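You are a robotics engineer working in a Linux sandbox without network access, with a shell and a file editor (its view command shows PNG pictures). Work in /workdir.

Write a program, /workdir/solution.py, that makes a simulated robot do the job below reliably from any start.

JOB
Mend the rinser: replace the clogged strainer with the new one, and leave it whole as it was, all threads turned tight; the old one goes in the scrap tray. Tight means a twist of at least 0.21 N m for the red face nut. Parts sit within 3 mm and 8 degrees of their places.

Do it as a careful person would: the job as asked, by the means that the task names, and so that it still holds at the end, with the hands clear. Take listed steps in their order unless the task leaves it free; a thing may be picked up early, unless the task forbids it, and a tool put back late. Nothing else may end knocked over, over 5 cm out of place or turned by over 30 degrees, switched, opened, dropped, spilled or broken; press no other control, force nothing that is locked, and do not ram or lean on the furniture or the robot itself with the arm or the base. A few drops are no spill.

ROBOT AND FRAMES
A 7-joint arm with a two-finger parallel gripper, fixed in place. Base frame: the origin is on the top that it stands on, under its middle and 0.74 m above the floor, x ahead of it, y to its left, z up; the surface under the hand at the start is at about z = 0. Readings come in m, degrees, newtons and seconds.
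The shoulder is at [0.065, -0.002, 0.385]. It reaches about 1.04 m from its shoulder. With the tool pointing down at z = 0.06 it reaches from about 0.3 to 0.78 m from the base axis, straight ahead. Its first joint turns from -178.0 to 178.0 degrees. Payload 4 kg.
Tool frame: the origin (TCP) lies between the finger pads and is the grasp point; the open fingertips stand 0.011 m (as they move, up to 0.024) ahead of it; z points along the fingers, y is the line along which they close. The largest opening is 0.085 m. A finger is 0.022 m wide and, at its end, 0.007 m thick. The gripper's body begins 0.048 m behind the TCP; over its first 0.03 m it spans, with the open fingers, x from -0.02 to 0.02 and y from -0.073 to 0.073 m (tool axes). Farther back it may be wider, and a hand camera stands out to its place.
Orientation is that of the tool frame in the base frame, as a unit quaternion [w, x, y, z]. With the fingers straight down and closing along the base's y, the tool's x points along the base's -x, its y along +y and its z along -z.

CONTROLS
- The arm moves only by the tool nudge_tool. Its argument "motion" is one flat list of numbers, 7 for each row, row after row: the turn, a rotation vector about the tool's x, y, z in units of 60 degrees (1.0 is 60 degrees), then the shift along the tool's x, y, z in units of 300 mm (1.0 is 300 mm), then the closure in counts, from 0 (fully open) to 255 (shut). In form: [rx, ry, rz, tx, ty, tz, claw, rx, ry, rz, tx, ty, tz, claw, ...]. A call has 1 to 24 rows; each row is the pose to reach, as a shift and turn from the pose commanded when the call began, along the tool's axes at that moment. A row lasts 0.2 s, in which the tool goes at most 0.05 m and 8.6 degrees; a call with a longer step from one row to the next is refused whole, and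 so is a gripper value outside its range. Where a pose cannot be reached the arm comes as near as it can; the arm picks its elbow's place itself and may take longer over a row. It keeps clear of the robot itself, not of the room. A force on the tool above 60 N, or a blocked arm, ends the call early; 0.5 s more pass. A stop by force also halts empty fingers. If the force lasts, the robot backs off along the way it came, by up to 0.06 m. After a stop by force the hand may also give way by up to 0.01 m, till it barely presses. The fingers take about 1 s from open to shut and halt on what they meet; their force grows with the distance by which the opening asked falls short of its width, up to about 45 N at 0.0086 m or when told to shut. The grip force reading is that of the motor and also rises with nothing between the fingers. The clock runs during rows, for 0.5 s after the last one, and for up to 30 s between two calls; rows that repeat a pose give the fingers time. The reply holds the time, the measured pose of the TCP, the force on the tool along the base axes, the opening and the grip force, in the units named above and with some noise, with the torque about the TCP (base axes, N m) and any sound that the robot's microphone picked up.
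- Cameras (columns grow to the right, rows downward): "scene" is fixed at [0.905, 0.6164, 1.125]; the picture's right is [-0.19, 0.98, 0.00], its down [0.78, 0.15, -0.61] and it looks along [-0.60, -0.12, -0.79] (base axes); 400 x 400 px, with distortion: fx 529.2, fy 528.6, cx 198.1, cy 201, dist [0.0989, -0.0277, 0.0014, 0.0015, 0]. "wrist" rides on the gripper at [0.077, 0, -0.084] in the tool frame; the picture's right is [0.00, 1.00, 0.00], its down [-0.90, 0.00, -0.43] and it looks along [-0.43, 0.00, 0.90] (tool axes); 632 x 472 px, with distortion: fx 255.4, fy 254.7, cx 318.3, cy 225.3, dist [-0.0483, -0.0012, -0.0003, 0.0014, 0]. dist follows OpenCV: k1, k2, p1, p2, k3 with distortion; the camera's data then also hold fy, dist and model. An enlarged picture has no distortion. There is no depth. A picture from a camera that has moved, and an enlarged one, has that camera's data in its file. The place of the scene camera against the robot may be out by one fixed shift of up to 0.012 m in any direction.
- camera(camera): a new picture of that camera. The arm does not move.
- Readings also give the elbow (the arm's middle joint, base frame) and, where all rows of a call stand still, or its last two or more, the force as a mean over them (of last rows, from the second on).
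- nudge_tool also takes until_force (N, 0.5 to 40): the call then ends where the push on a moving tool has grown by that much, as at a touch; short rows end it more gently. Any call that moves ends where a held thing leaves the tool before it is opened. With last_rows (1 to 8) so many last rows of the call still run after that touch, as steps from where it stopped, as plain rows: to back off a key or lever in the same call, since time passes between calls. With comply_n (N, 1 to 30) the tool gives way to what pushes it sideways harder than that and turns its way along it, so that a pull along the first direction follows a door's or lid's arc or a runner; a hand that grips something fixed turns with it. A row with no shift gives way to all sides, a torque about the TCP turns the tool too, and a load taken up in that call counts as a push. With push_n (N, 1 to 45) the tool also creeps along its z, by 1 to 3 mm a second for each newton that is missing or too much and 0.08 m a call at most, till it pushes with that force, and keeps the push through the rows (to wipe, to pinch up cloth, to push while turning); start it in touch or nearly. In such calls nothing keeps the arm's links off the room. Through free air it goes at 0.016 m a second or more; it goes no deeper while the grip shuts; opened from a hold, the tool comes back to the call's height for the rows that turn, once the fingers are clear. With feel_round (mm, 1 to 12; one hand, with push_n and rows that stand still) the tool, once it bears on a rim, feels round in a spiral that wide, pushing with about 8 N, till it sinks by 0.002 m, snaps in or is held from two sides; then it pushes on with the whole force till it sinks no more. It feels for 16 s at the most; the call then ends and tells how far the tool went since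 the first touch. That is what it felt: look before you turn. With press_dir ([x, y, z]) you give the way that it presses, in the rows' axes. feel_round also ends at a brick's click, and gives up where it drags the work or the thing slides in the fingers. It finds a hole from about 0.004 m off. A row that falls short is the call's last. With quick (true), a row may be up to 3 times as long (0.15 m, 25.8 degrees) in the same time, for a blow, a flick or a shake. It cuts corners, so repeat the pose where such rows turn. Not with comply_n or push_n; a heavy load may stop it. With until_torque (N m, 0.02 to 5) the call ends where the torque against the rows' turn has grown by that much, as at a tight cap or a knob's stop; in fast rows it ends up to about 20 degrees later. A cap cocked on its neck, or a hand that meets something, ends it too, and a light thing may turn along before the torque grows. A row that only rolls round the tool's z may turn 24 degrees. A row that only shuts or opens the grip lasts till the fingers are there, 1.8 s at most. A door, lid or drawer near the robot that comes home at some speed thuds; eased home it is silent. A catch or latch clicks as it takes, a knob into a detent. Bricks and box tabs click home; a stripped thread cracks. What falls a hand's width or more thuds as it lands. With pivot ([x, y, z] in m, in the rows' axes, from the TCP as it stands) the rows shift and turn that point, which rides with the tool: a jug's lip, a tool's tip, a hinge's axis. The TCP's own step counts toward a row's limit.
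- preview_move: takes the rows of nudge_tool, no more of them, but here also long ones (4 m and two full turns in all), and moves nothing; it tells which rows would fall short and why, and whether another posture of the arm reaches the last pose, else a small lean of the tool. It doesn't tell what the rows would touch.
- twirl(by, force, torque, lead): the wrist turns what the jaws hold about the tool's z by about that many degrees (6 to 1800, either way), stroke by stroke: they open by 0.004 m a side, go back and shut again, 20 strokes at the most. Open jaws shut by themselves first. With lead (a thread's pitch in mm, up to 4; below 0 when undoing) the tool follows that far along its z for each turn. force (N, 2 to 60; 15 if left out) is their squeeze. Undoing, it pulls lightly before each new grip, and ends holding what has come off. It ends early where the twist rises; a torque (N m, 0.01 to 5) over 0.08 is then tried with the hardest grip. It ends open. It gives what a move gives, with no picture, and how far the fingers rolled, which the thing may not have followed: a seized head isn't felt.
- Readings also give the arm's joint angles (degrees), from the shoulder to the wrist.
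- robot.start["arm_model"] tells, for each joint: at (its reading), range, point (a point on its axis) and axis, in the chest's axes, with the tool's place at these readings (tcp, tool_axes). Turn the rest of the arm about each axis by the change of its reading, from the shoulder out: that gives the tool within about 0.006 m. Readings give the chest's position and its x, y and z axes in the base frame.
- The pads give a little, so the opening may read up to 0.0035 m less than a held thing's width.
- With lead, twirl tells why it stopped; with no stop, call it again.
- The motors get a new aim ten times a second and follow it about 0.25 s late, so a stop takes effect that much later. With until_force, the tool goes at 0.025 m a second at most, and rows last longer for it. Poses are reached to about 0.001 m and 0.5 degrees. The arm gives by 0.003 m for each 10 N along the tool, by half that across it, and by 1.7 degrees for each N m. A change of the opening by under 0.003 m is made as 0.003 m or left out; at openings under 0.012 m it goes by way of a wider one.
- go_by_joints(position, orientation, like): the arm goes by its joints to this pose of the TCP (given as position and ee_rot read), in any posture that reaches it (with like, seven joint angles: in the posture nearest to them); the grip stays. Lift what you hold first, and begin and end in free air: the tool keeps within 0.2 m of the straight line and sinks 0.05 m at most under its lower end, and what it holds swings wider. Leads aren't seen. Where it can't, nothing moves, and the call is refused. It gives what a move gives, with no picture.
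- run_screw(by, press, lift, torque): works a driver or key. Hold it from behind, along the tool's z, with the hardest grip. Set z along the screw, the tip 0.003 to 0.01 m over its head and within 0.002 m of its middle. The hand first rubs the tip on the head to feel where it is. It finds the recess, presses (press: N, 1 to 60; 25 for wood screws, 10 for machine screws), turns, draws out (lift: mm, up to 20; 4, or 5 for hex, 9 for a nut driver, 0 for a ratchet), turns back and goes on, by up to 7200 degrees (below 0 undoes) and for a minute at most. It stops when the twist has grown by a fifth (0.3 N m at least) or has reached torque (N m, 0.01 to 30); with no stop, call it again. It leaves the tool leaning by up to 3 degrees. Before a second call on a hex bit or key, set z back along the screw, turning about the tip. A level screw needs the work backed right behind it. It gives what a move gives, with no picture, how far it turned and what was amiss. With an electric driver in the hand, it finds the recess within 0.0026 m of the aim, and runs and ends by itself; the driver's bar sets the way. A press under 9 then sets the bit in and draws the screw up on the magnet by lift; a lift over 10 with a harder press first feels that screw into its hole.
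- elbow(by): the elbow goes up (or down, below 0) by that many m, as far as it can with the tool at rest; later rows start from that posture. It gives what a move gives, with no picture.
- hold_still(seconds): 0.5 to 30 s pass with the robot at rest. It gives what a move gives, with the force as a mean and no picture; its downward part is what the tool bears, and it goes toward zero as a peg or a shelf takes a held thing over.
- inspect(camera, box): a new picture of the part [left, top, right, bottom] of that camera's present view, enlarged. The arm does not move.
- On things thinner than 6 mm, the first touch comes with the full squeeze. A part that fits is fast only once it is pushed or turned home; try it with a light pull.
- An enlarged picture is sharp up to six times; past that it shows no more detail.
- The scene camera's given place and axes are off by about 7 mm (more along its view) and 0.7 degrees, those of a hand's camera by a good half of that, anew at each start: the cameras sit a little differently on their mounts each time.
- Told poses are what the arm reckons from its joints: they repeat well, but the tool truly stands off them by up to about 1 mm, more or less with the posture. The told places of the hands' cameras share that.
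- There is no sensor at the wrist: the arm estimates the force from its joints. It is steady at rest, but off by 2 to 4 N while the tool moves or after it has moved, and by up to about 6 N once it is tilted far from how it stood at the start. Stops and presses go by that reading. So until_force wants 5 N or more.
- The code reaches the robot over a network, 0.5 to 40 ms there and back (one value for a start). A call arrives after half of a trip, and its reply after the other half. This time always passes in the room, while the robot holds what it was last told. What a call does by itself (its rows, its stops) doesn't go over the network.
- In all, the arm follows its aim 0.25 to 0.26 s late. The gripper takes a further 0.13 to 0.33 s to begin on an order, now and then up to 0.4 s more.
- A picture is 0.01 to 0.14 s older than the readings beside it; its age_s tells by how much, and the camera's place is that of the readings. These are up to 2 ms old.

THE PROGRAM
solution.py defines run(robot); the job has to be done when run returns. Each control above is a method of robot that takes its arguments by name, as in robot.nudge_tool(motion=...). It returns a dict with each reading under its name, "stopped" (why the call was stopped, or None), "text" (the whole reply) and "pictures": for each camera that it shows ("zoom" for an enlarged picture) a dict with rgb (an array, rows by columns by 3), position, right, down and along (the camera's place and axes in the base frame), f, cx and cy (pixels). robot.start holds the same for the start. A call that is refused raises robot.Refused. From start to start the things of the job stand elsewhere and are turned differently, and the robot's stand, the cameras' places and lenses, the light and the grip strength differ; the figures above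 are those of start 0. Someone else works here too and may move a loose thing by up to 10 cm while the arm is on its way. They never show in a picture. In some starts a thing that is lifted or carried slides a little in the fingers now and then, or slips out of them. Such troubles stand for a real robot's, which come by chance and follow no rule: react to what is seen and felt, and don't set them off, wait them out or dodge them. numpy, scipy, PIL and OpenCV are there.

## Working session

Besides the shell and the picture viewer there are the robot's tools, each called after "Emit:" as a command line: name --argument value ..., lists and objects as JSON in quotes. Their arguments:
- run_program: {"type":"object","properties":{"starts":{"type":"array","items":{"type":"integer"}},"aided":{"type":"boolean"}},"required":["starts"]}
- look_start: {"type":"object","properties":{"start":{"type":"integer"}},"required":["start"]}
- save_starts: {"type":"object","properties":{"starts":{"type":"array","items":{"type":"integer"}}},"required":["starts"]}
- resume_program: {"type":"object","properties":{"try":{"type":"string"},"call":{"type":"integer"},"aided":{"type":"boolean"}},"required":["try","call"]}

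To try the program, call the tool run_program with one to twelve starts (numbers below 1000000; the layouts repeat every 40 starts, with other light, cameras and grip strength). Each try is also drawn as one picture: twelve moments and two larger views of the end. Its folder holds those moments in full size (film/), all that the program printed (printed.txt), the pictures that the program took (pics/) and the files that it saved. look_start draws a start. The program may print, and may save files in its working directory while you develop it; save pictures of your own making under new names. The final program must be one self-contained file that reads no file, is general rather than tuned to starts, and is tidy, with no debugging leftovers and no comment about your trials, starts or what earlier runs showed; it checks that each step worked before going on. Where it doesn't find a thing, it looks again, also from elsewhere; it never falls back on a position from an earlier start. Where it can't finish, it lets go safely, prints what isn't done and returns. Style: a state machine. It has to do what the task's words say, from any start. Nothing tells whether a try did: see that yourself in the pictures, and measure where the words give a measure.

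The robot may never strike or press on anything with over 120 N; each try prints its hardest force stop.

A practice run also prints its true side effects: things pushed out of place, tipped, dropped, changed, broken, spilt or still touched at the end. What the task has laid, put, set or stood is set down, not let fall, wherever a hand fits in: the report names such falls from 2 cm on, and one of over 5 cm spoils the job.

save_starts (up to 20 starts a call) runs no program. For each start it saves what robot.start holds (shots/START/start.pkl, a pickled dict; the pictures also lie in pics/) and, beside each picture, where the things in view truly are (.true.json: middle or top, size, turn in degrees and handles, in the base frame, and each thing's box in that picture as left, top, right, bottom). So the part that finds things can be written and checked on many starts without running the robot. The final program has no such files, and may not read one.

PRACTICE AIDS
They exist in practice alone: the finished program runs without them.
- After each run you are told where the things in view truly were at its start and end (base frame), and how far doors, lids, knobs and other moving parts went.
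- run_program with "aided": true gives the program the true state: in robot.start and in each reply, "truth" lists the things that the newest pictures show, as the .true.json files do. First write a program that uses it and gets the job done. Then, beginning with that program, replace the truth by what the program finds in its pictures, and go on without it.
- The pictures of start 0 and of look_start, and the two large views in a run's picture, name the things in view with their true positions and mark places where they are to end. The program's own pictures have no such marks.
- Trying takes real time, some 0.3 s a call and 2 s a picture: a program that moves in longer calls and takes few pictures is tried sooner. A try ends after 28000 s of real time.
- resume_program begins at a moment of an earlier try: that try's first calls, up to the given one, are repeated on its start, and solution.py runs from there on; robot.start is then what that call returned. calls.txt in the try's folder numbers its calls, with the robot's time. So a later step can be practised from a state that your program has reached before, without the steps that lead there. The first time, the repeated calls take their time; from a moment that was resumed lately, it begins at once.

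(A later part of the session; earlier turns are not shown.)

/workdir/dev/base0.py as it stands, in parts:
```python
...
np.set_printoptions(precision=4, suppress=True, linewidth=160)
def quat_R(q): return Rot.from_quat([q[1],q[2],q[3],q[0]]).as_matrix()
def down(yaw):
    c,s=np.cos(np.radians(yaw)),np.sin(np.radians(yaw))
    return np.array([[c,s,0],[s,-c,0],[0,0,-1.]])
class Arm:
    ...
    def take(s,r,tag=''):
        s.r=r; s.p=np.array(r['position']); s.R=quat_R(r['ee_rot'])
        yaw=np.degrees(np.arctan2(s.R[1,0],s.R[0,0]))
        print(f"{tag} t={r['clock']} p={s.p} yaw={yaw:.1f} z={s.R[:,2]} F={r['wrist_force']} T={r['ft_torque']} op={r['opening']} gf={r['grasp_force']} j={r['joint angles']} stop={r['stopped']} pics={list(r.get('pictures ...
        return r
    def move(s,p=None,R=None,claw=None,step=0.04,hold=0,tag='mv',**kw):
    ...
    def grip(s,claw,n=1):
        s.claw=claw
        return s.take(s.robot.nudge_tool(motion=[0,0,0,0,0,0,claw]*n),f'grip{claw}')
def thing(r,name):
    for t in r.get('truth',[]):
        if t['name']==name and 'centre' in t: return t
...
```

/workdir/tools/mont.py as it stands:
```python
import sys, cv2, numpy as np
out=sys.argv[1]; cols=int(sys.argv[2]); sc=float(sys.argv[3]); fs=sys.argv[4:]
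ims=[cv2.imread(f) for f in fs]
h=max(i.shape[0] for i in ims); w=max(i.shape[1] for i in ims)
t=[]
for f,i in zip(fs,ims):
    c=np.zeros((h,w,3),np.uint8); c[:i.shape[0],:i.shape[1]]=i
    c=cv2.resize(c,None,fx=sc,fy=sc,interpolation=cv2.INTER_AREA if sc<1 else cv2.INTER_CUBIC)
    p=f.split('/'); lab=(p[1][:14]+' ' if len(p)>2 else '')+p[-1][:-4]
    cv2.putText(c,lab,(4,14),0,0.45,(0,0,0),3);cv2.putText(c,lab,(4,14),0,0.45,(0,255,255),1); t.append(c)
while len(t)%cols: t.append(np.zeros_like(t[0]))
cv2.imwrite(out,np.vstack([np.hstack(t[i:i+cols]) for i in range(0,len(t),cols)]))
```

Emit:
resume_program --try "runs/005_start0" --call 21 --aided true

```text
start 0: the program ran to its end; ended at 288 s after 57 calls; force stops 2, the hardest at 76 N; side effects: none; picture: runs/006_start0/film.png
truly, at the start (base frame, m): new strainer middle [0.27, 0.727, 0.007], turned 36.0 degrees; blue bumper ring middle [0.254, 0.594, 0.116], turned 45.0 degrees; white spray face middle [0.254, 0.594, 0.129], turned 45.0 degrees; red face nut middle [0.254, 0.594, 0.144], turned 45.0 degrees; scrap tray top [0.064, 0.389, 0.004], turned 45.0 degrees; scrap tray middle [0.064, 0.389, 0.013], turned 45.0 degrees
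truly, at the end (base frame, m): new strainer middle [0.27, 0.727, 0.007], turned 36.0 degrees; blue bumper ring middle [0.37, 0.483, 0.011], turned 45.0 degrees; white spray face middle [0.37, 0.483, 0.025], turned 45.0 degrees; red face nut middle [0.296, 0.439, 0.009], turned 66.0 degrees; clogged strainer middle [0.425, 0.552, 0.007], turned 45.0 degrees; scrap tray top [0.064, 0.389, 0.004], turned 45.0 degrees; leaflet middle [0.06, 0.714, 0.133], turned 47.0 degrees; scrap tray middle [0.064, 0.389, 0.013], turned 45.0 degrees
3] F=[3.3, 3.2, 3.8] T=[-1.45, 0.76, -0.08] op=0.0132 gf=43.3 j=[57.4, 56.8, -30.6, 77.3, 37.9, 46.7, 83.2] stop=stopped in row 4: the force on the tool passed its limit at 76 N (the readings are from after the stop); the commanded pose is now the measured one pics=[]
mv t=281.1 p=[0.246  0.5923 0.1325] yaw=-177.8 z=[ 0.0674  0.1151 -0.9911] F=[2.0, 3.2, 2.6] T=[-1.38, -0.03, 0.06] op=0.012 gf=43.5 j=[58.1, 57.5, -30.7, 75.2, 37.4, 49.6, 84.0] stop=stopped in row 3: the force on the tool changed by as much as was asked; the commanded pose now lies on the row's line, as far along as the tool got pics=[]
   >> joints allow a turn about the tool's z of: [320.0, -110.0] | stops so far: 3, the hardest at 76 N | stopped in row 3: the force on the tool changed by as much as was asked; the commanded pose now lies on the row's line, as far along as the tool got
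grip93.0 t=283.1 p=[0.2466 0.5921 0.1329] yaw=-177.8 z=[ 0.0694  0.1193 -0.9904] F=[-0.3, 0.1, 2.0] T=[-0.14, -0.1, -0.01] op=0.0544 gf=0.1 j=[57.9, 57.4, -30.7, 75.4, 37.5, 49.3, 84.0] stop=None pics=[]
mv t=285.4 p=[0.0631 0.3866 0.2031] yaw=179.9 z=[ 0.002   0.034  -0.9994] F=[0.9, 1.5, 1.3] T=[-0.24, 0.1, -0.13] op=0.0544 gf=0.2 j=[63.0, 31.6, -36.8, 115.6, 29.8, 40.0, 61.4] stop=None pics=[]
       new strainer [0.27, 0.727, 0.007] [0.034, 0.034, 0.014] 36.0 0 [0.0, 0.014]
       blue bumper ring [0.37, 0.483, 0.011] [0.058, 0.058, 0.021] 45.0 0 [0.0, 0.021]
       white spray face [0.37, 0.483, 0.025] [0.045, 0.045, 0.013] 45.0 0 [0.018, 0.031]
       red face nut [0.296, 0.439, 0.009] [0.028, 0.028, 0.017] 66.0 0 [0.0, 0.017]
       clogged strainer [0.425, 0.552, 0.007] [0.034, 0.034, 0.014] 45.0 0 [0.0, 0.014]
       brass thumb nut [-0.144, 0.125, 0.009] [0.026, 0.026, 0.017] 45.0 0 [0.0, 0.017]
       brass thumb nut [-0.194, 0.167, 0.009] [0.026, 0.026, 0.017] 45.0 0 [0.0, 0.017]
mv t=287.6 p=[0.2537 0.5944 0.208 ] yaw=-179.9 z=[-0.008  -0.008  -0.9999] F=[0.2, 0.2, 1.2] T=[-0.01, -0.02, 0.06] op=0.0544 gf=0.0 j=[57.7, 58.0, -35.2, 57.9, 30.4, 72.7, 91.7] stop=None pics=[]
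       new strainer [0.27, 0.727, 0.007] [0.034, 0.034, 0.014] 36.0 0 [0.0, 0.014]
       blue bumper ring [0.37, 0.483, 0.011] [0.058, 0.058, 0.021] 45.0 0 [0.0, 0.021]
       white spray face [0.37, 0.483, 0.025] [0.045, 0.045, 0.013] 45.0 0 [0.018, 0.031]
       red face nut [0.296, 0.439, 0.009] [0.028, 0.028, 0.017] 66.0 0 [0.0, 0.017]
       clogged strainer [0.425, 0.552, 0.007] [0.034, 0.034, 0.014] 45.0 0 [0.0, 0.014]
```

```bash
cd /workdir; d=$(ls -d runs/* | tail -1); echo $d; cut -c1-210 $d/printed.txt; ls $d/pics/*.png
```

```text
runs/006_start0
start t=230.7 p=[0.2554 0.5943 0.1785] yaw=-108.8 z=[-0.0089  0.0158 -0.9998] F=[-0.4, 0.1, 0.8] T=[-0.09, -0.05, 0.02] op=0.0281 gf=44.9 j=[52.8, 62.5, -46.5, 61.6, 42.2, 70.5, 156.3] stop=None pics=['wrist']
mv t=232.1 p=[0.2544 0.594  0.2112] yaw=-108.8 z=[-0.0084  0.0186 -0.9998] F=[0.0, 0.7, 0.1] T=[-0.18, -0.11, 0.05] op=0.0281 gf=44.6 j=[52.9, 60.2, -47.4, 59.8, 40.9, 74.0, 157.2] stop=None pics=[]
mv t=234.5 p=[0.2963 0.4386 0.2097] yaw=-179.8 z=[-0.002 -0.006 -1.   ] F=[0.0, 0.7, 1.4] T=[-0.19, -0.19, 0.04] op=0.0281 gf=44.8 j=[41.2, 42.6, -33.9, 90.9, 27.3, 55.3, 96.1] stop=None pics=[]
mv t=236.0 p=[0.297  0.4396 0.0393] yaw=-179.8 z=[-0.002  0.004 -1.   ] F=[-1.3, 0.8, 1.2] T=[-0.21, -0.32, 0.13] op=0.0281 gf=44.9 j=[46.7, 58.8, -24.2, 94.9, 37.9, 34.4, 87.8] stop=None pics=[]
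mv t=238.0 p=[0.2966 0.439  0.0307] yaw=179.7 z=[-0.002  0.004 -1.   ] F=[-0.9, 0.4, 2.4] T=[-0.09, -0.17, 0.04] op=0.0276 gf=44.8 j=[47.0, 59.7, -23.5, 94.9, 38.2, 33.5, 87.1] stop=stopped in row 7: the force 
   >> joints allow a turn about the tool's z of: [350.0, -110.0] | stopped in row 7: the force on the tool changed by as much as was asked; the commanded pose now lies on the row's line, as far along as the too
grip111.0 t=239.3 p=[0.2965 0.439  0.0306] yaw=179.7 z=[-0.002  0.004 -1.   ] F=[-0.6, 0.3, 1.8] T=[-0.09, -0.18, 0.04] op=0.0484 gf=0.0 j=[47.0, 59.7, -23.5, 94.9, 38.2, 33.5, 87.1] stop=None pics=[]
mv t=241.0 p=[0.2967 0.4382 0.2104] yaw=-179.8 z=[ 0.    -0.004 -1.   ] F=[0.3, 0.6, 1.2] T=[-0.09, -0.07, -0.02] op=0.0484 gf=0.1 j=[40.5, 42.9, -35.2, 90.9, 28.5, 55.7, 95.3] stop=None pics=[]
       new strainer [0.27, 0.727, 0.007] [0.034, 0.034, 0.014] 36.0 0 [0.0, 0.014]
       blue bumper ring [0.254, 0.594, 0.116] [0.058, 0.058, 0.021] 45.0 0 [0.105, 0.126]
       white spray face [0.254, 0.594, 0.13] [0.045, 0.045, 0.013] 45.0 0 [0.123, 0.136]
       red face nut [0.296, 0.439, 0.009] [0.028, 0.028, 0.017] 66.0 0 [0.0, 0.017]
mv t=242.7 p=[0.2541 0.5943 0.2091] yaw=-179.9 z=[ 0.004  0.002 -1.   ] F=[0.9, -0.7, 1.3] T=[0.07, -0.02, 0.0] op=0.0655 gf=0.0 j=[58.5, 56.9, -32.9, 59.2, 29.0, 71.0, 92.0] stop=None pics=[]
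mv t=243.7 p=[0.2544 0.5943 0.1502] yaw=179.8 z=[-0.002  0.    -1.   ] F=[0.8, 1.4, 1.6] T=[-0.18, 0.0, 0.21] op=0.0655 gf=0.0 j=[58.5, 61.0, -31.6, 61.9, 30.3, 64.7, 90.6] stop=None pics=[]
grip255 t=245.8 p=[0.2545 0.5939 0.1499] yaw=179.8 z=[-0.002 -0.002 -1.   ] F=[1.2, 1.8, 1.7] T=[-0.21, 0.07, 0.19] op=0.0449 gf=43.6 j=[58.4, 61.0, -31.6, 62.0, 30.3, 64.6, 90.6] stop=None pics=[]
mv t=247.8 p=[0.2539 0.5941 0.2105] yaw=179.8 z=[-0.002  0.    -1.   ] F=[1.5, -0.1, -0.4] T=[-0.09, 0.22, 0.11] op=0.0449 gf=43.7 j=[58.4, 56.9, -32.9, 58.8, 28.6, 71.4, 92.0] stop=None pics=[]
mv t=249.3 p=[0.3673 0.4813 0.2101] yaw=179.9 z=[-0.004  0.    -1.   ] F=[-0.1, 1.3, 0.3] T=[-0.14, -0.21, 0.06] op=0.0449 gf=43.0 j=[40.0, 50.7, -34.5, 74.0, 28.9, 64.0, 102.7] stop=None pics=[]
mv t=250.9 p=[0.37   0.4835 0.0435] yaw=-179.7 z=[ 0.006 -0.002 -1.   ] F=[0.8, -0.1, 11.6] T=[-0.15, -0.07, 0.03] op=0.0449 gf=43.3 j=[43.0, 64.9, -28.1, 77.4, 36.3, 46.6, 97.8] stop=None pics=[]
mv t=252.2 p=[0.3698 0.4834 0.0437] yaw=-179.8 z=[ 0.012   0.002  -0.9999] F=[1.2, 1.1, 4.2] T=[-0.08, -0.16, 0.05] op=0.0449 gf=42.9 j=[43.1, 64.6, -27.8, 77.9, 36.7, 46.1, 97.4] stop=stopped in row 4: the for
   >> joints allow a turn about the tool's z of: [340.0, -90.0] | stopped in row 4: the force on the tool changed by as much as was asked; the commanded pose now lies on the row's line, as far along as the tool
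grip60.00000000000001 t=253.3 p=[0.3692 0.4817 0.0429] yaw=179.9 z=[ 0.004 -0.002 -1.   ] F=[-0.2, 0.1, 1.6] T=[-0.04, -0.18, 0.06] op=0.0655 gf=0.0 j=[42.9, 64.8, -28.0, 77.8, 36.3, 46.4, 97.4] stop=None pics=
mv t=254.9 p=[0.3669 0.4803 0.2112] yaw=180.0 z=[ 0.     0.002 -1.   ] F=[1.5, 0.7, 0.6] T=[-0.19, -0.06, -0.11] op=0.0655 gf=0.0 j=[39.7, 50.5, -35.1, 74.4, 29.5, 64.0, 102.4] stop=None pics=[]
       new strainer [0.27, 0.727, 0.007] [0.034, 0.034, 0.014] 36.0 0 [0.0, 0.014]
       blue bumper ring [0.37, 0.483, 0.011] [0.058, 0.058, 0.021] 45.0 0 [0.0, 0.021]
       white spray face [0.37, 0.483, 0.025] [0.045, 0.045, 0.013] 45.0 0 [0.018, 0.031]
       red face nut [0.296, 0.439, 0.009] [0.028, 0.028, 0.017] 66.0 0 [0.0, 0.017]
       clogged strainer [0.254, 0.594, 0.112] [0.034, 0.034, 0.014] 45.0 0 [0.105, 0.119]
mv t=256.4 p=[0.2542 0.5935 0.2085] yaw=179.9 z=[ 0.002 -0.002 -1.   ] F=[-0.1, 0.3, 0.9] T=[-0.03, -0.13, 0.15] op=0.0788 gf=0.0 j=[58.3, 57.1, -33.3, 59.0, 29.2, 71.3, 91.8] stop=None pics=[]
mv t=257.6 p=[0.2536 0.5941 0.1281] yaw=180.0 z=[ 0.  0. -1.] F=[0.7, 0.5, 2.3] T=[0.04, -0.03, 0.17] op=0.0788 gf=0.0 j=[58.5, 62.7, -31.4, 62.8, 31.5, 62.3, 89.9] stop=None pics=[]
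grip255 t=259.4 p=[0.2536 0.5938 0.1278] yaw=-179.7 z=[ 0.  0. -1.] F=[1.0, 1.2, 2.4] T=[-0.09, -0.04, 0.13] op=0.0329 gf=44.7 j=[58.5, 62.7, -31.5, 62.9, 31.6, 62.2, 90.2] stop=None pics=[]
mv t=261.7 p=[0.2545 0.5947 0.2102] yaw=-179.7 z=[-0.002  0.002 -1.   ] F=[0.8, 0.6, 1.0] T=[-0.16, -0.07, 0.11] op=0.0329 gf=44.6 j=[58.2, 57.1, -33.4, 58.8, 29.1, 71.5, 92.3] stop=None pics=[]
mv t=263.3 p=[0.4242 0.5508 0.2095] yaw=179.9 z=[-0.002  0.002 -1.   ] F=[-0.3, 0.7, 0.4] T=[-0.12, -0.09, 0.08] op=0.0329 gf=45.1 j=[45.6, 62.1, -33.2, 46.7, 29.6, 77.4, 110.3] stop=None pics=[]
mv t=265.0 p=[0.4234 0.5514 0.0345] yaw=179.9 z=[ 0.     0.002 -1.   ] F=[0.7, 0.4, 1.9] T=[-0.17, -0.05, 0.06] op=0.0329 gf=44.9 j=[46.0, 75.0, -29.5, 51.5, 33.2, 60.2, 107.5] stop=None pics=[]
mv t=267.4 p=[0.4248 0.552  0.0228] yaw=-179.8 z=[ 0.    -0.002 -1.   ] F=[1.5, -0.7, 2.8] T=[-0.06, -0.06, 0.12] op=0.0329 gf=44.7 j=[46.3, 76.3, -29.3, 50.5, 33.4, 59.8, 108.0] stop=stopped in row 9: the forc
   >> joints allow a turn about the tool's z of: [320.0, -70.0] | stopped in row 9: the force on the tool changed by as much as was asked; the commanded pose now lies on the row's line, as far along as the tool
grip21.000000000000018 t=269.0 p=[0.4239 0.5521 0.0224] yaw=-179.8 z=[ 0.    -0.002 -1.   ] F=[1.6, -0.5, 2.4] T=[-0.07, 0.01, 0.07] op=0.078 gf=0.0 j=[46.3, 76.2, -29.2, 50.8, 33.4, 59.7, 107.9] stop=None pics
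mv t=270.6 p=[0.4231 0.551  0.2105] yaw=-179.8 z=[-0.002 -0.    -1.   ] F=[0.8, -0.5, 1.3] T=[-0.07, 0.01, -0.05] op=0.078 gf=0.1 j=[45.9, 61.9, -32.5, 46.8, 29.0, 77.4, 110.6] stop=None pics=[]
       new strainer [0.27, 0.727, 0.007] [0.034, 0.034, 0.014] 36.0 0 [0.0, 0.014]
       blue bumper ring [0.37, 0.483, 0.011] [0.058, 0.058, 0.021] 45.0 0 [0.0, 0.021]
       white spray face [0.37, 0.483, 0.025] [0.045, 0.045, 0.013] 45.0 0 [0.018, 0.031]
       red face nut [0.296, 0.439, 0.009] [0.028, 0.028, 0.017] 66.0 0 [0.0, 0.017]
       clogged strainer [0.425, 0.552, 0.007] [0.034, 0.034, 0.014] 45.0 0 [0.0, 0.014]
mv t=272.1 p=[0.2554 0.5945 0.2088] yaw=179.7 z=[ 0.004 -0.002 -1.   ] F=[1.7, 1.2, 1.2] T=[-0.18, 0.04, 0.04] op=0.054 gf=0.1 j=[58.9, 56.9, -31.9, 58.7, 28.2, 71.2, 92.2] stop=None pics=[]
mv t=273.1 p=[0.2536 0.5952 0.1295] yaw=-179.9 z=[-0.004 -0.    -1.   ] F=[0.1, 0.0, 1.0] T=[-0.09, -0.12, 0.05] op=0.054 gf=0.0 j=[58.9, 62.5, -30.4, 62.3, 30.2, 62.4, 90.9] stop=None pics=[]
grip255 t=274.9 p=[0.2537 0.5939 0.1303] yaw=-179.9 z=[-0.004 -0.004 -1.   ] F=[0.1, -2.5, 2.4] T=[-0.4, -0.09, -0.08] op=0.0079 gf=44.5 j=[58.9, 62.4, -30.4, 62.4, 30.2, 62.6, 90.9] stop=None pics=[]
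mv t=277.6 p=[0.2541 0.594  0.1305] yaw=179.5 z=[-0.024  -0.0079 -0.9997] F=[-0.2, 0.4, 0.3] T=[0.02, -0.22, 0.0] op=0.0079 gf=44.3 j=[58.4, 63.0, -30.8, 61.2, 29.2, 63.7, 91.5] stop=stopped in row 8: the arm w
mv t=278.6 p=[0.251  0.5936 0.1327] yaw=178.9 z=[-0.0038  0.022  -0.9998] F=[0.9, 4.1, 1.0] T=[-1.32, 0.43, 0.02] op=0.0079 gf=44.5 j=[58.3, 61.3, -30.5, 64.8, 30.2, 60.2, 89.1] stop=stopped in row 3: the force
mv t=279.9 p=[0.246  0.5921 0.1321] yaw=-177.9 z=[ 0.0687  0.143  -0.9873] F=[3.3, 3.2, 3.8] T=[-1.45, 0.76, -0.08] op=0.0132 gf=43.3 j=[57.4, 56.8, -30.6, 77.3, 37.9, 46.7, 83.2] stop=stopped in row 4: the for
mv t=281.1 p=[0.246  0.5923 0.1325] yaw=-177.8 z=[ 0.0674  0.1151 -0.9911] F=[2.0, 3.2, 2.6] T=[-1.38, -0.03, 0.06] op=0.012 gf=43.5 j=[58.1, 57.5, -30.7, 75.2, 37.4, 49.6, 84.0] stop=stopped in row 3: the forc
   >> joints allow a turn about the tool's z of: [320.0, -110.0] | stops so far: 3, the hardest at 76 N | stopped in row 3: the force on the tool changed by as much as was asked; the commanded pose now lies on 
grip93.0 t=283.1 p=[0.2466 0.5921 0.1329] yaw=-177.8 z=[ 0.0694  0.1193 -0.9904] F=[-0.3, 0.1, 2.0] T=[-0.14, -0.1, -0.01] op=0.0544 gf=0.1 j=[57.9, 57.4, -30.7, 75.4, 37.5, 49.3, 84.0] stop=None pics=[]
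mv t=285.4 p=[0.0631 0.3866 0.2031] yaw=179.9 z=[ 0.002   0.034  -0.9994] F=[0.9, 1.5, 1.3] T=[-0.24, 0.1, -0.13] op=0.0544 gf=0.2 j=[63.0, 31.6, -36.8, 115.6, 29.8, 40.0, 61.4] stop=None pics=[]
       new strainer [0.27, 0.727, 0.007] [0.034, 0.034, 0.014] 36.0 0 [0.0, 0.014]
       blue bumper ring [0.37, 0.483, 0.011] [0.058, 0.058, 0.021] 45.0 0 [0.0, 0.021]
       white spray face [0.37, 0.483, 0.025] [0.045, 0.045, 0.013] 45.0 0 [0.018, 0.031]
       red face nut [0.296, 0.439, 0.009] [0.028, 0.028, 0.017] 66.0 0 [0.0, 0.017]
       clogged strainer [0.425, 0.552, 0.007] [0.034, 0.034, 0.014] 45.0 0 [0.0, 0.014]
       brass thumb nut [-0.144, 0.125, 0.009] [0.026, 0.026, 0.017] 45.0 0 [0.0, 0.017]
       brass thumb nut [-0.194, 0.167, 0.009] [0.026, 0.026, 0.017] 45.0 0 [0.0, 0.017]
mv t=287.6 p=[0.2537 0.5944 0.208 ] yaw=-179.9 z=[-0.008  -0.008  -0.9999] F=[0.2, 0.2, 1.2] T=[-0.01, -0.02, 0.06] op=0.0544 gf=0.0 j=[57.7, 58.0, -35.2, 57.9, 30.4, 72.7, 91.7] stop=None pics=[]
       new strainer [0.27, 0.727, 0.007] [0.034, 0.034, 0.014] 36.0 0 [0.0, 0.014]
       blue bumper ring [0.37, 0.483, 0.011] [0.058, 0.058, 0.021] 45.0 0 [0.0, 0.021]
       white spray face [0.37, 0.483, 0.025] [0.045, 0.045, 0.013] 45.0 0 [0.018, 0.031]
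       red face nut [0.296, 0.439, 0.009] [0.028, 0.028, 0.017] 66.0 0 [0.0, 0.017]
       clogged strainer [0.425, 0.552, 0.007] [0.034, 0.034, 0.014] 45.0 0 [0.0, 0.014]
runs/006_start0/pics/027_wrist.png
runs/006_start0/pics/029_zoom.png
runs/006_start0/pics/034_zoom.png
runs/006_start0/pics/036_wrist.png
runs/006_start0/pics/038_zoom.png
runs/006_start0/pics/041_zoom.png
runs/006_start0/pics/043_zoom.png
runs/006_start0/pics/045_zoom.png
runs/006_start0/pics/050_zoom.png
runs/006_start0/pics/052_wrist.png
runs/006_start0/pics/054_zoom.png
runs/006_start0/pics/057_zoom.png
runs/006_start0/pics/059_zoom.png
runs/006_start0/pics/061_zoom.png
runs/006_start0/pics/066_zoom.png
runs/006_start0/pics/068_wrist.png
runs/006_start0/pics/071_zoom.png
runs/006_start0/pics/073_zoom.png
runs/006_start0/pics/075_zoom.png
runs/006_start0/pics/077_zoom.png
runs/006_start0/pics/082_zoom.png
runs/006_start0/pics/084_wrist.png
runs/006_start0/pics/087_zoom.png
runs/006_start0/pics/088_wrist.png
```

```bash
cd /workdir; p=runs/006_start0/pics; python3 tools/mont.py view/m.png 4 0.75 $p/029_zoom.png $p/034_zoom.png $p/038_zoom.png $p/043_zoom.png $p/045_zoom.png $p/050_zoom.png $p/054_zoom.png $p/059_zoom.png $p/061_zoom.png $p/066_zoom.png $p/071_zoom.png $p/075_zoom.png
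```

```text
(no output)
```

View /workdir/view/m.png

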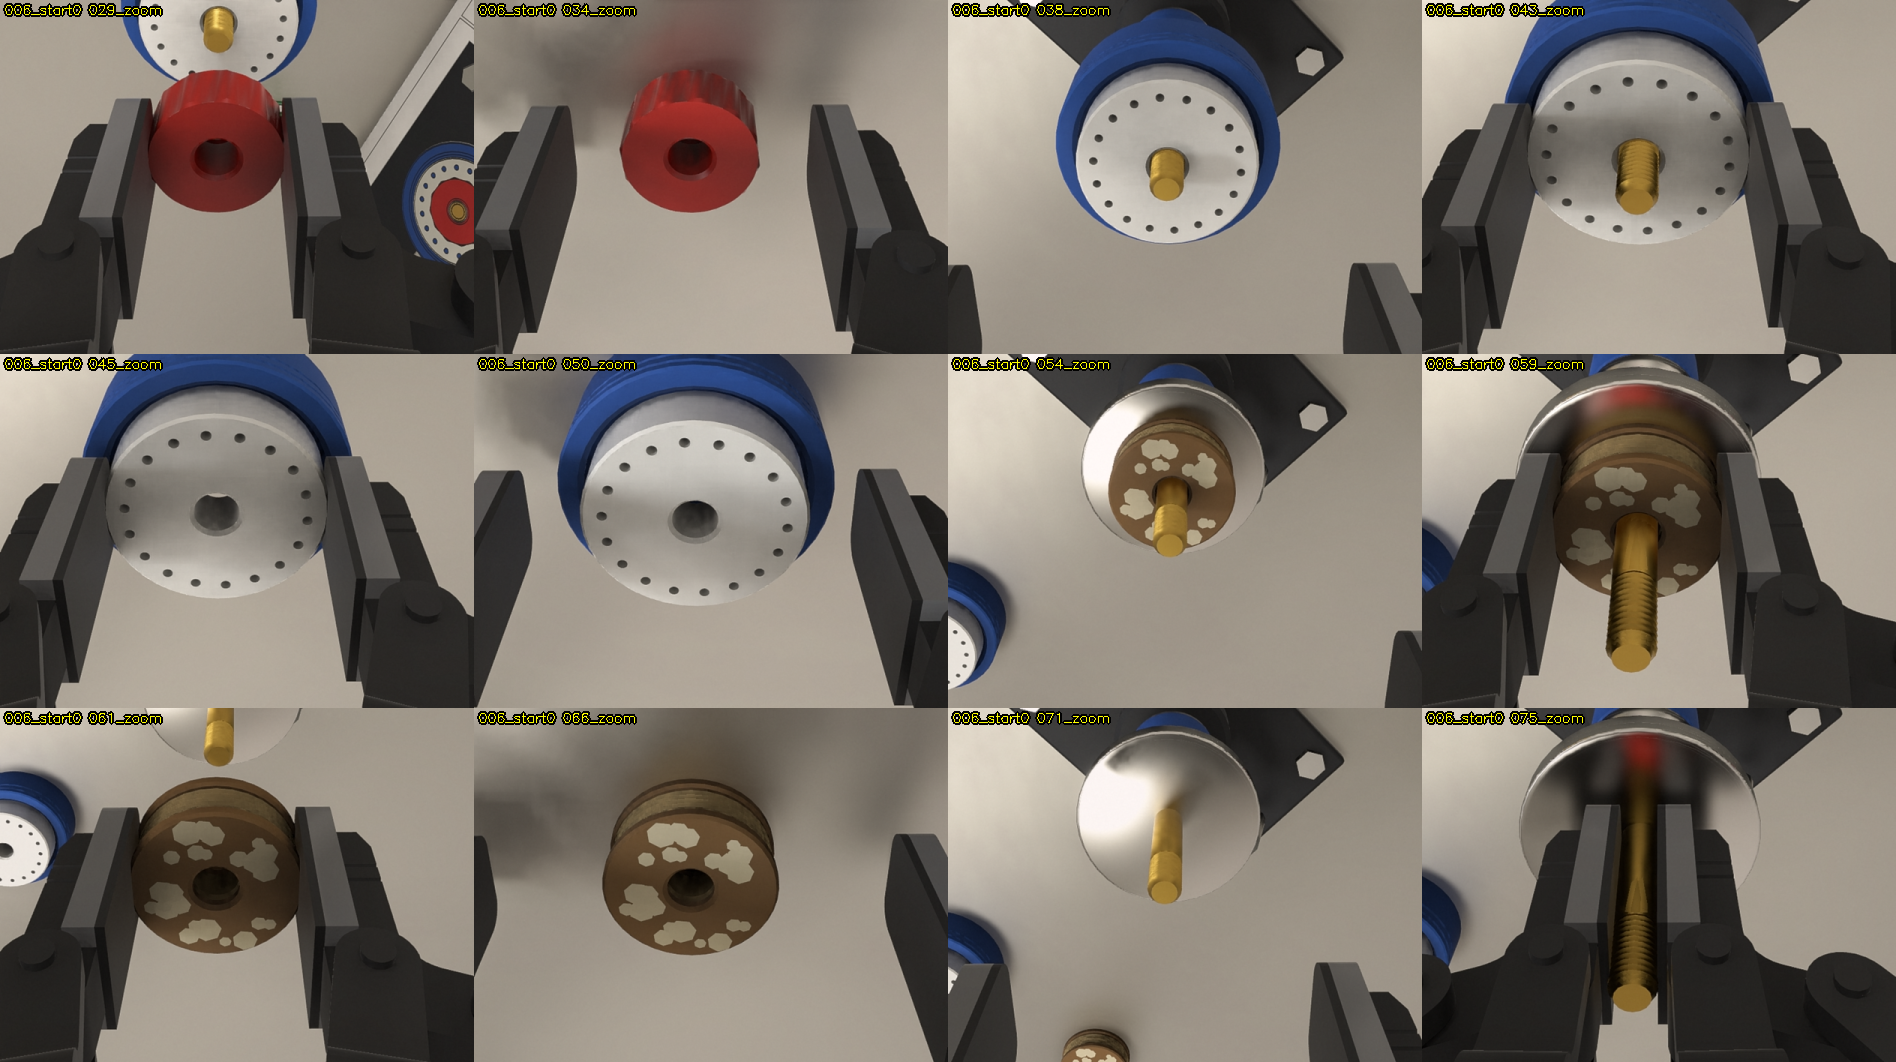

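```bash
cd /workdir; python3 - <<'E'
s=open('dev/base0.py').read()
s=s.replace('''        print(f"{tag} t={r['clock']} p={s.p} yaw={yaw:.1f} z={s.R[:,2]} F={r['wrist_force']} T={r['ft_torque']} op={r['opening']} gf={r['grasp_force']} j={r['joint angles']} stop={r['stopped']} pics={list(r.get('pictures',{}))}")''',
'''        j=r['joint angles']; snd=[l for l in r['text'].split('\\n') if l.split(':')[0] not in KNOWN and not l.startswith('stop')]
        log(f"{tag} t={r['clock']} p={s.p} y={yaw:.0f} z={np.round(np.degrees(s.R[:2,2]),1)} F={r['wrist_force']} Tz={r['ft_torque'][2]} op={r['opening']} gf={r['grasp_force']:.0f} j3={j[2]:.0f} j7={j[6]:.0f} {(r['stopped'] or '')[:60]} {snd or ''}")''')
s=s.replace("def quat_R","""KNOWN=('clock','position','ee_rot','wrist_force','ft_torque','opening','grasp_force','joint angles','elbow','chest position','chest axes',"joints allow a turn about the tool's z of",'truth')
def log(*a):
    with open('log.txt','a') as f: print(*a,file=f)
def cl(w): return float(np.clip((0.085-w)/0.085*255,0,255))
def quat_R""")
s+='''
def tr(robot,names=None):
    r=robot.inspect(camera='wrist',box=[228,200,408,335])
    for t in r['truth']:
        if 'centre' in t and t['name'] not in('leaflet','scrap tray') and (names is None or any(n in t['name'] for n in names)): log('      ',t['name'],t['centre'],t['yaw'],t['tilt'],t['foot_top_z'])
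    return r
def roll(a,deg,dz=0,rate=24,tag='roll',**kw):
    n=int(np.ceil(abs(deg)/rate))
    rows=[[0,0,deg*k/n/60,0,0,dz*k/n/.3,a.claw] for k in range(1,n+1)]
    return a.take(a.robot.nudge_tool(motion=[float(v) for row in rows for v in row],**kw),tag)
'''
open('dev/base0.py','w').write(s)
E
cat dev/base0.py > solution.py; cat >> solution.py <<'E'
def run(robot):
    a=Arm(robot)
    c=np.array(thing(robot.start,'red face nut')['centre'])[:2]
    az=np.degrees(np.arctan2(c[1],c[0]-.06))
    a.move([*c,0.25],down(az+135))
    a.move([*c,0.1635],down(az+135),claw=cl(.042),hold=1)
    a.move([*c,0.1635],down(az+135))
    z=.1635
    for i in range(10):
        a.grip(255)
        roll(a,-270,-0.00125*.75); z+=.00125*.75
        if i>=5:
            z0=a.p[2]
            a.move([*c,z+.003],a.R,step=.001,hold=3,tag='pull')
            tr(robot,['nut'])
            if a.p[2]-z0>.002 and a.r['wrist_force'][2]>-3: break
            a.move([*c,z],a.R)
        a.grip(cl(.038))
        roll(a,270)
        a.move([*c,z],down(az+135))
E
```

```text
(no output)
```

Emit:
run_program --starts '[1]' --aided true

```text
start 1: the program crashed; ended at 1124 s after 1016 calls; force stops 0; side effects: none; picture: runs/007_start1/film.png
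truly, at the start (base frame, m): new strainer middle [0.3, 0.753, 0.007], turned -69.0 degrees; blue bumper ring middle [0.184, 0.665, 0.116], turned 45.0 degrees; white spray face middle [0.184, 0.665, 0.129], turned 45.0 degrees; red face nut middle [0.184, 0.665, 0.144], turned 45.0 degrees; scrap tray top [-0.007, 0.46, 0.004], turned 45.0 degrees; scrap tray middle [-0.007, 0.46, 0.013], turned 45.0 degrees
truly, at the end (base frame, m): new strainer middle [0.3, 0.753, 0.007], turned -69.0 degrees; blue bumper ring middle [0.184, 0.665, 0.116], turned 45.0 degrees; white spray face middle [0.184, 0.665, 0.129], turned 45.0 degrees; red face nut middle [0.184, 0.665, 0.144], turned 45.0 degrees; scrap tray top [-0.007, 0.46, 0.004], turned 45.0 degrees; scrap tray middle [-0.007, 0.46, 0.013], turned 45.0 degrees
line 19, in take
    log(f"{tag} t={r['clock']} p={s.p} y={yaw:.0f} z={np.round(np.degrees(s.R[:2,2]),1)} F={r['wrist_force']} Tz={r['ft_torque'][2]} op={r['opening']} gf={r['grasp_force']:.0f} j3={j[2]:.0f} j7={j[6]:.0f} {(r['stopped'] or '')[:60]} {snd or ''}")
                                 ^^^^^
    return array2string(a, max_line_width, precision, suppress_small, ' ', "")
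    return _array2string(a, options, separator, prefix)
    return f(self, *args, **kwargs)
    format_function = _get_format_function(data, **options)
    return formatdict['float']()
           ~~~~~~~~~~~~~~~~~~~^^
    'float': lambda: FloatingFormat(
                     ~~~~~~~~~~~~~~^
        data, precision, floatmode, suppress, sign, legacy=legacy),
        ^^^^^^^^^^^^^^^^^^^^^^^^^^^^^^^^^^^^^^^^^^^^^^^^^^^^^^^^^^
    self.fillFormat(data)
    ~~~~~~~~~~~~~~~^^^^^^
    max_val = np.max(abs_non_zero)
    return _wrapreduction(a, np.maximum, 'max', axis, None, out,
                          keepdims=keepdims, initial=initial, where=where)
RecursionError: maximum recursion depth exceeded
```

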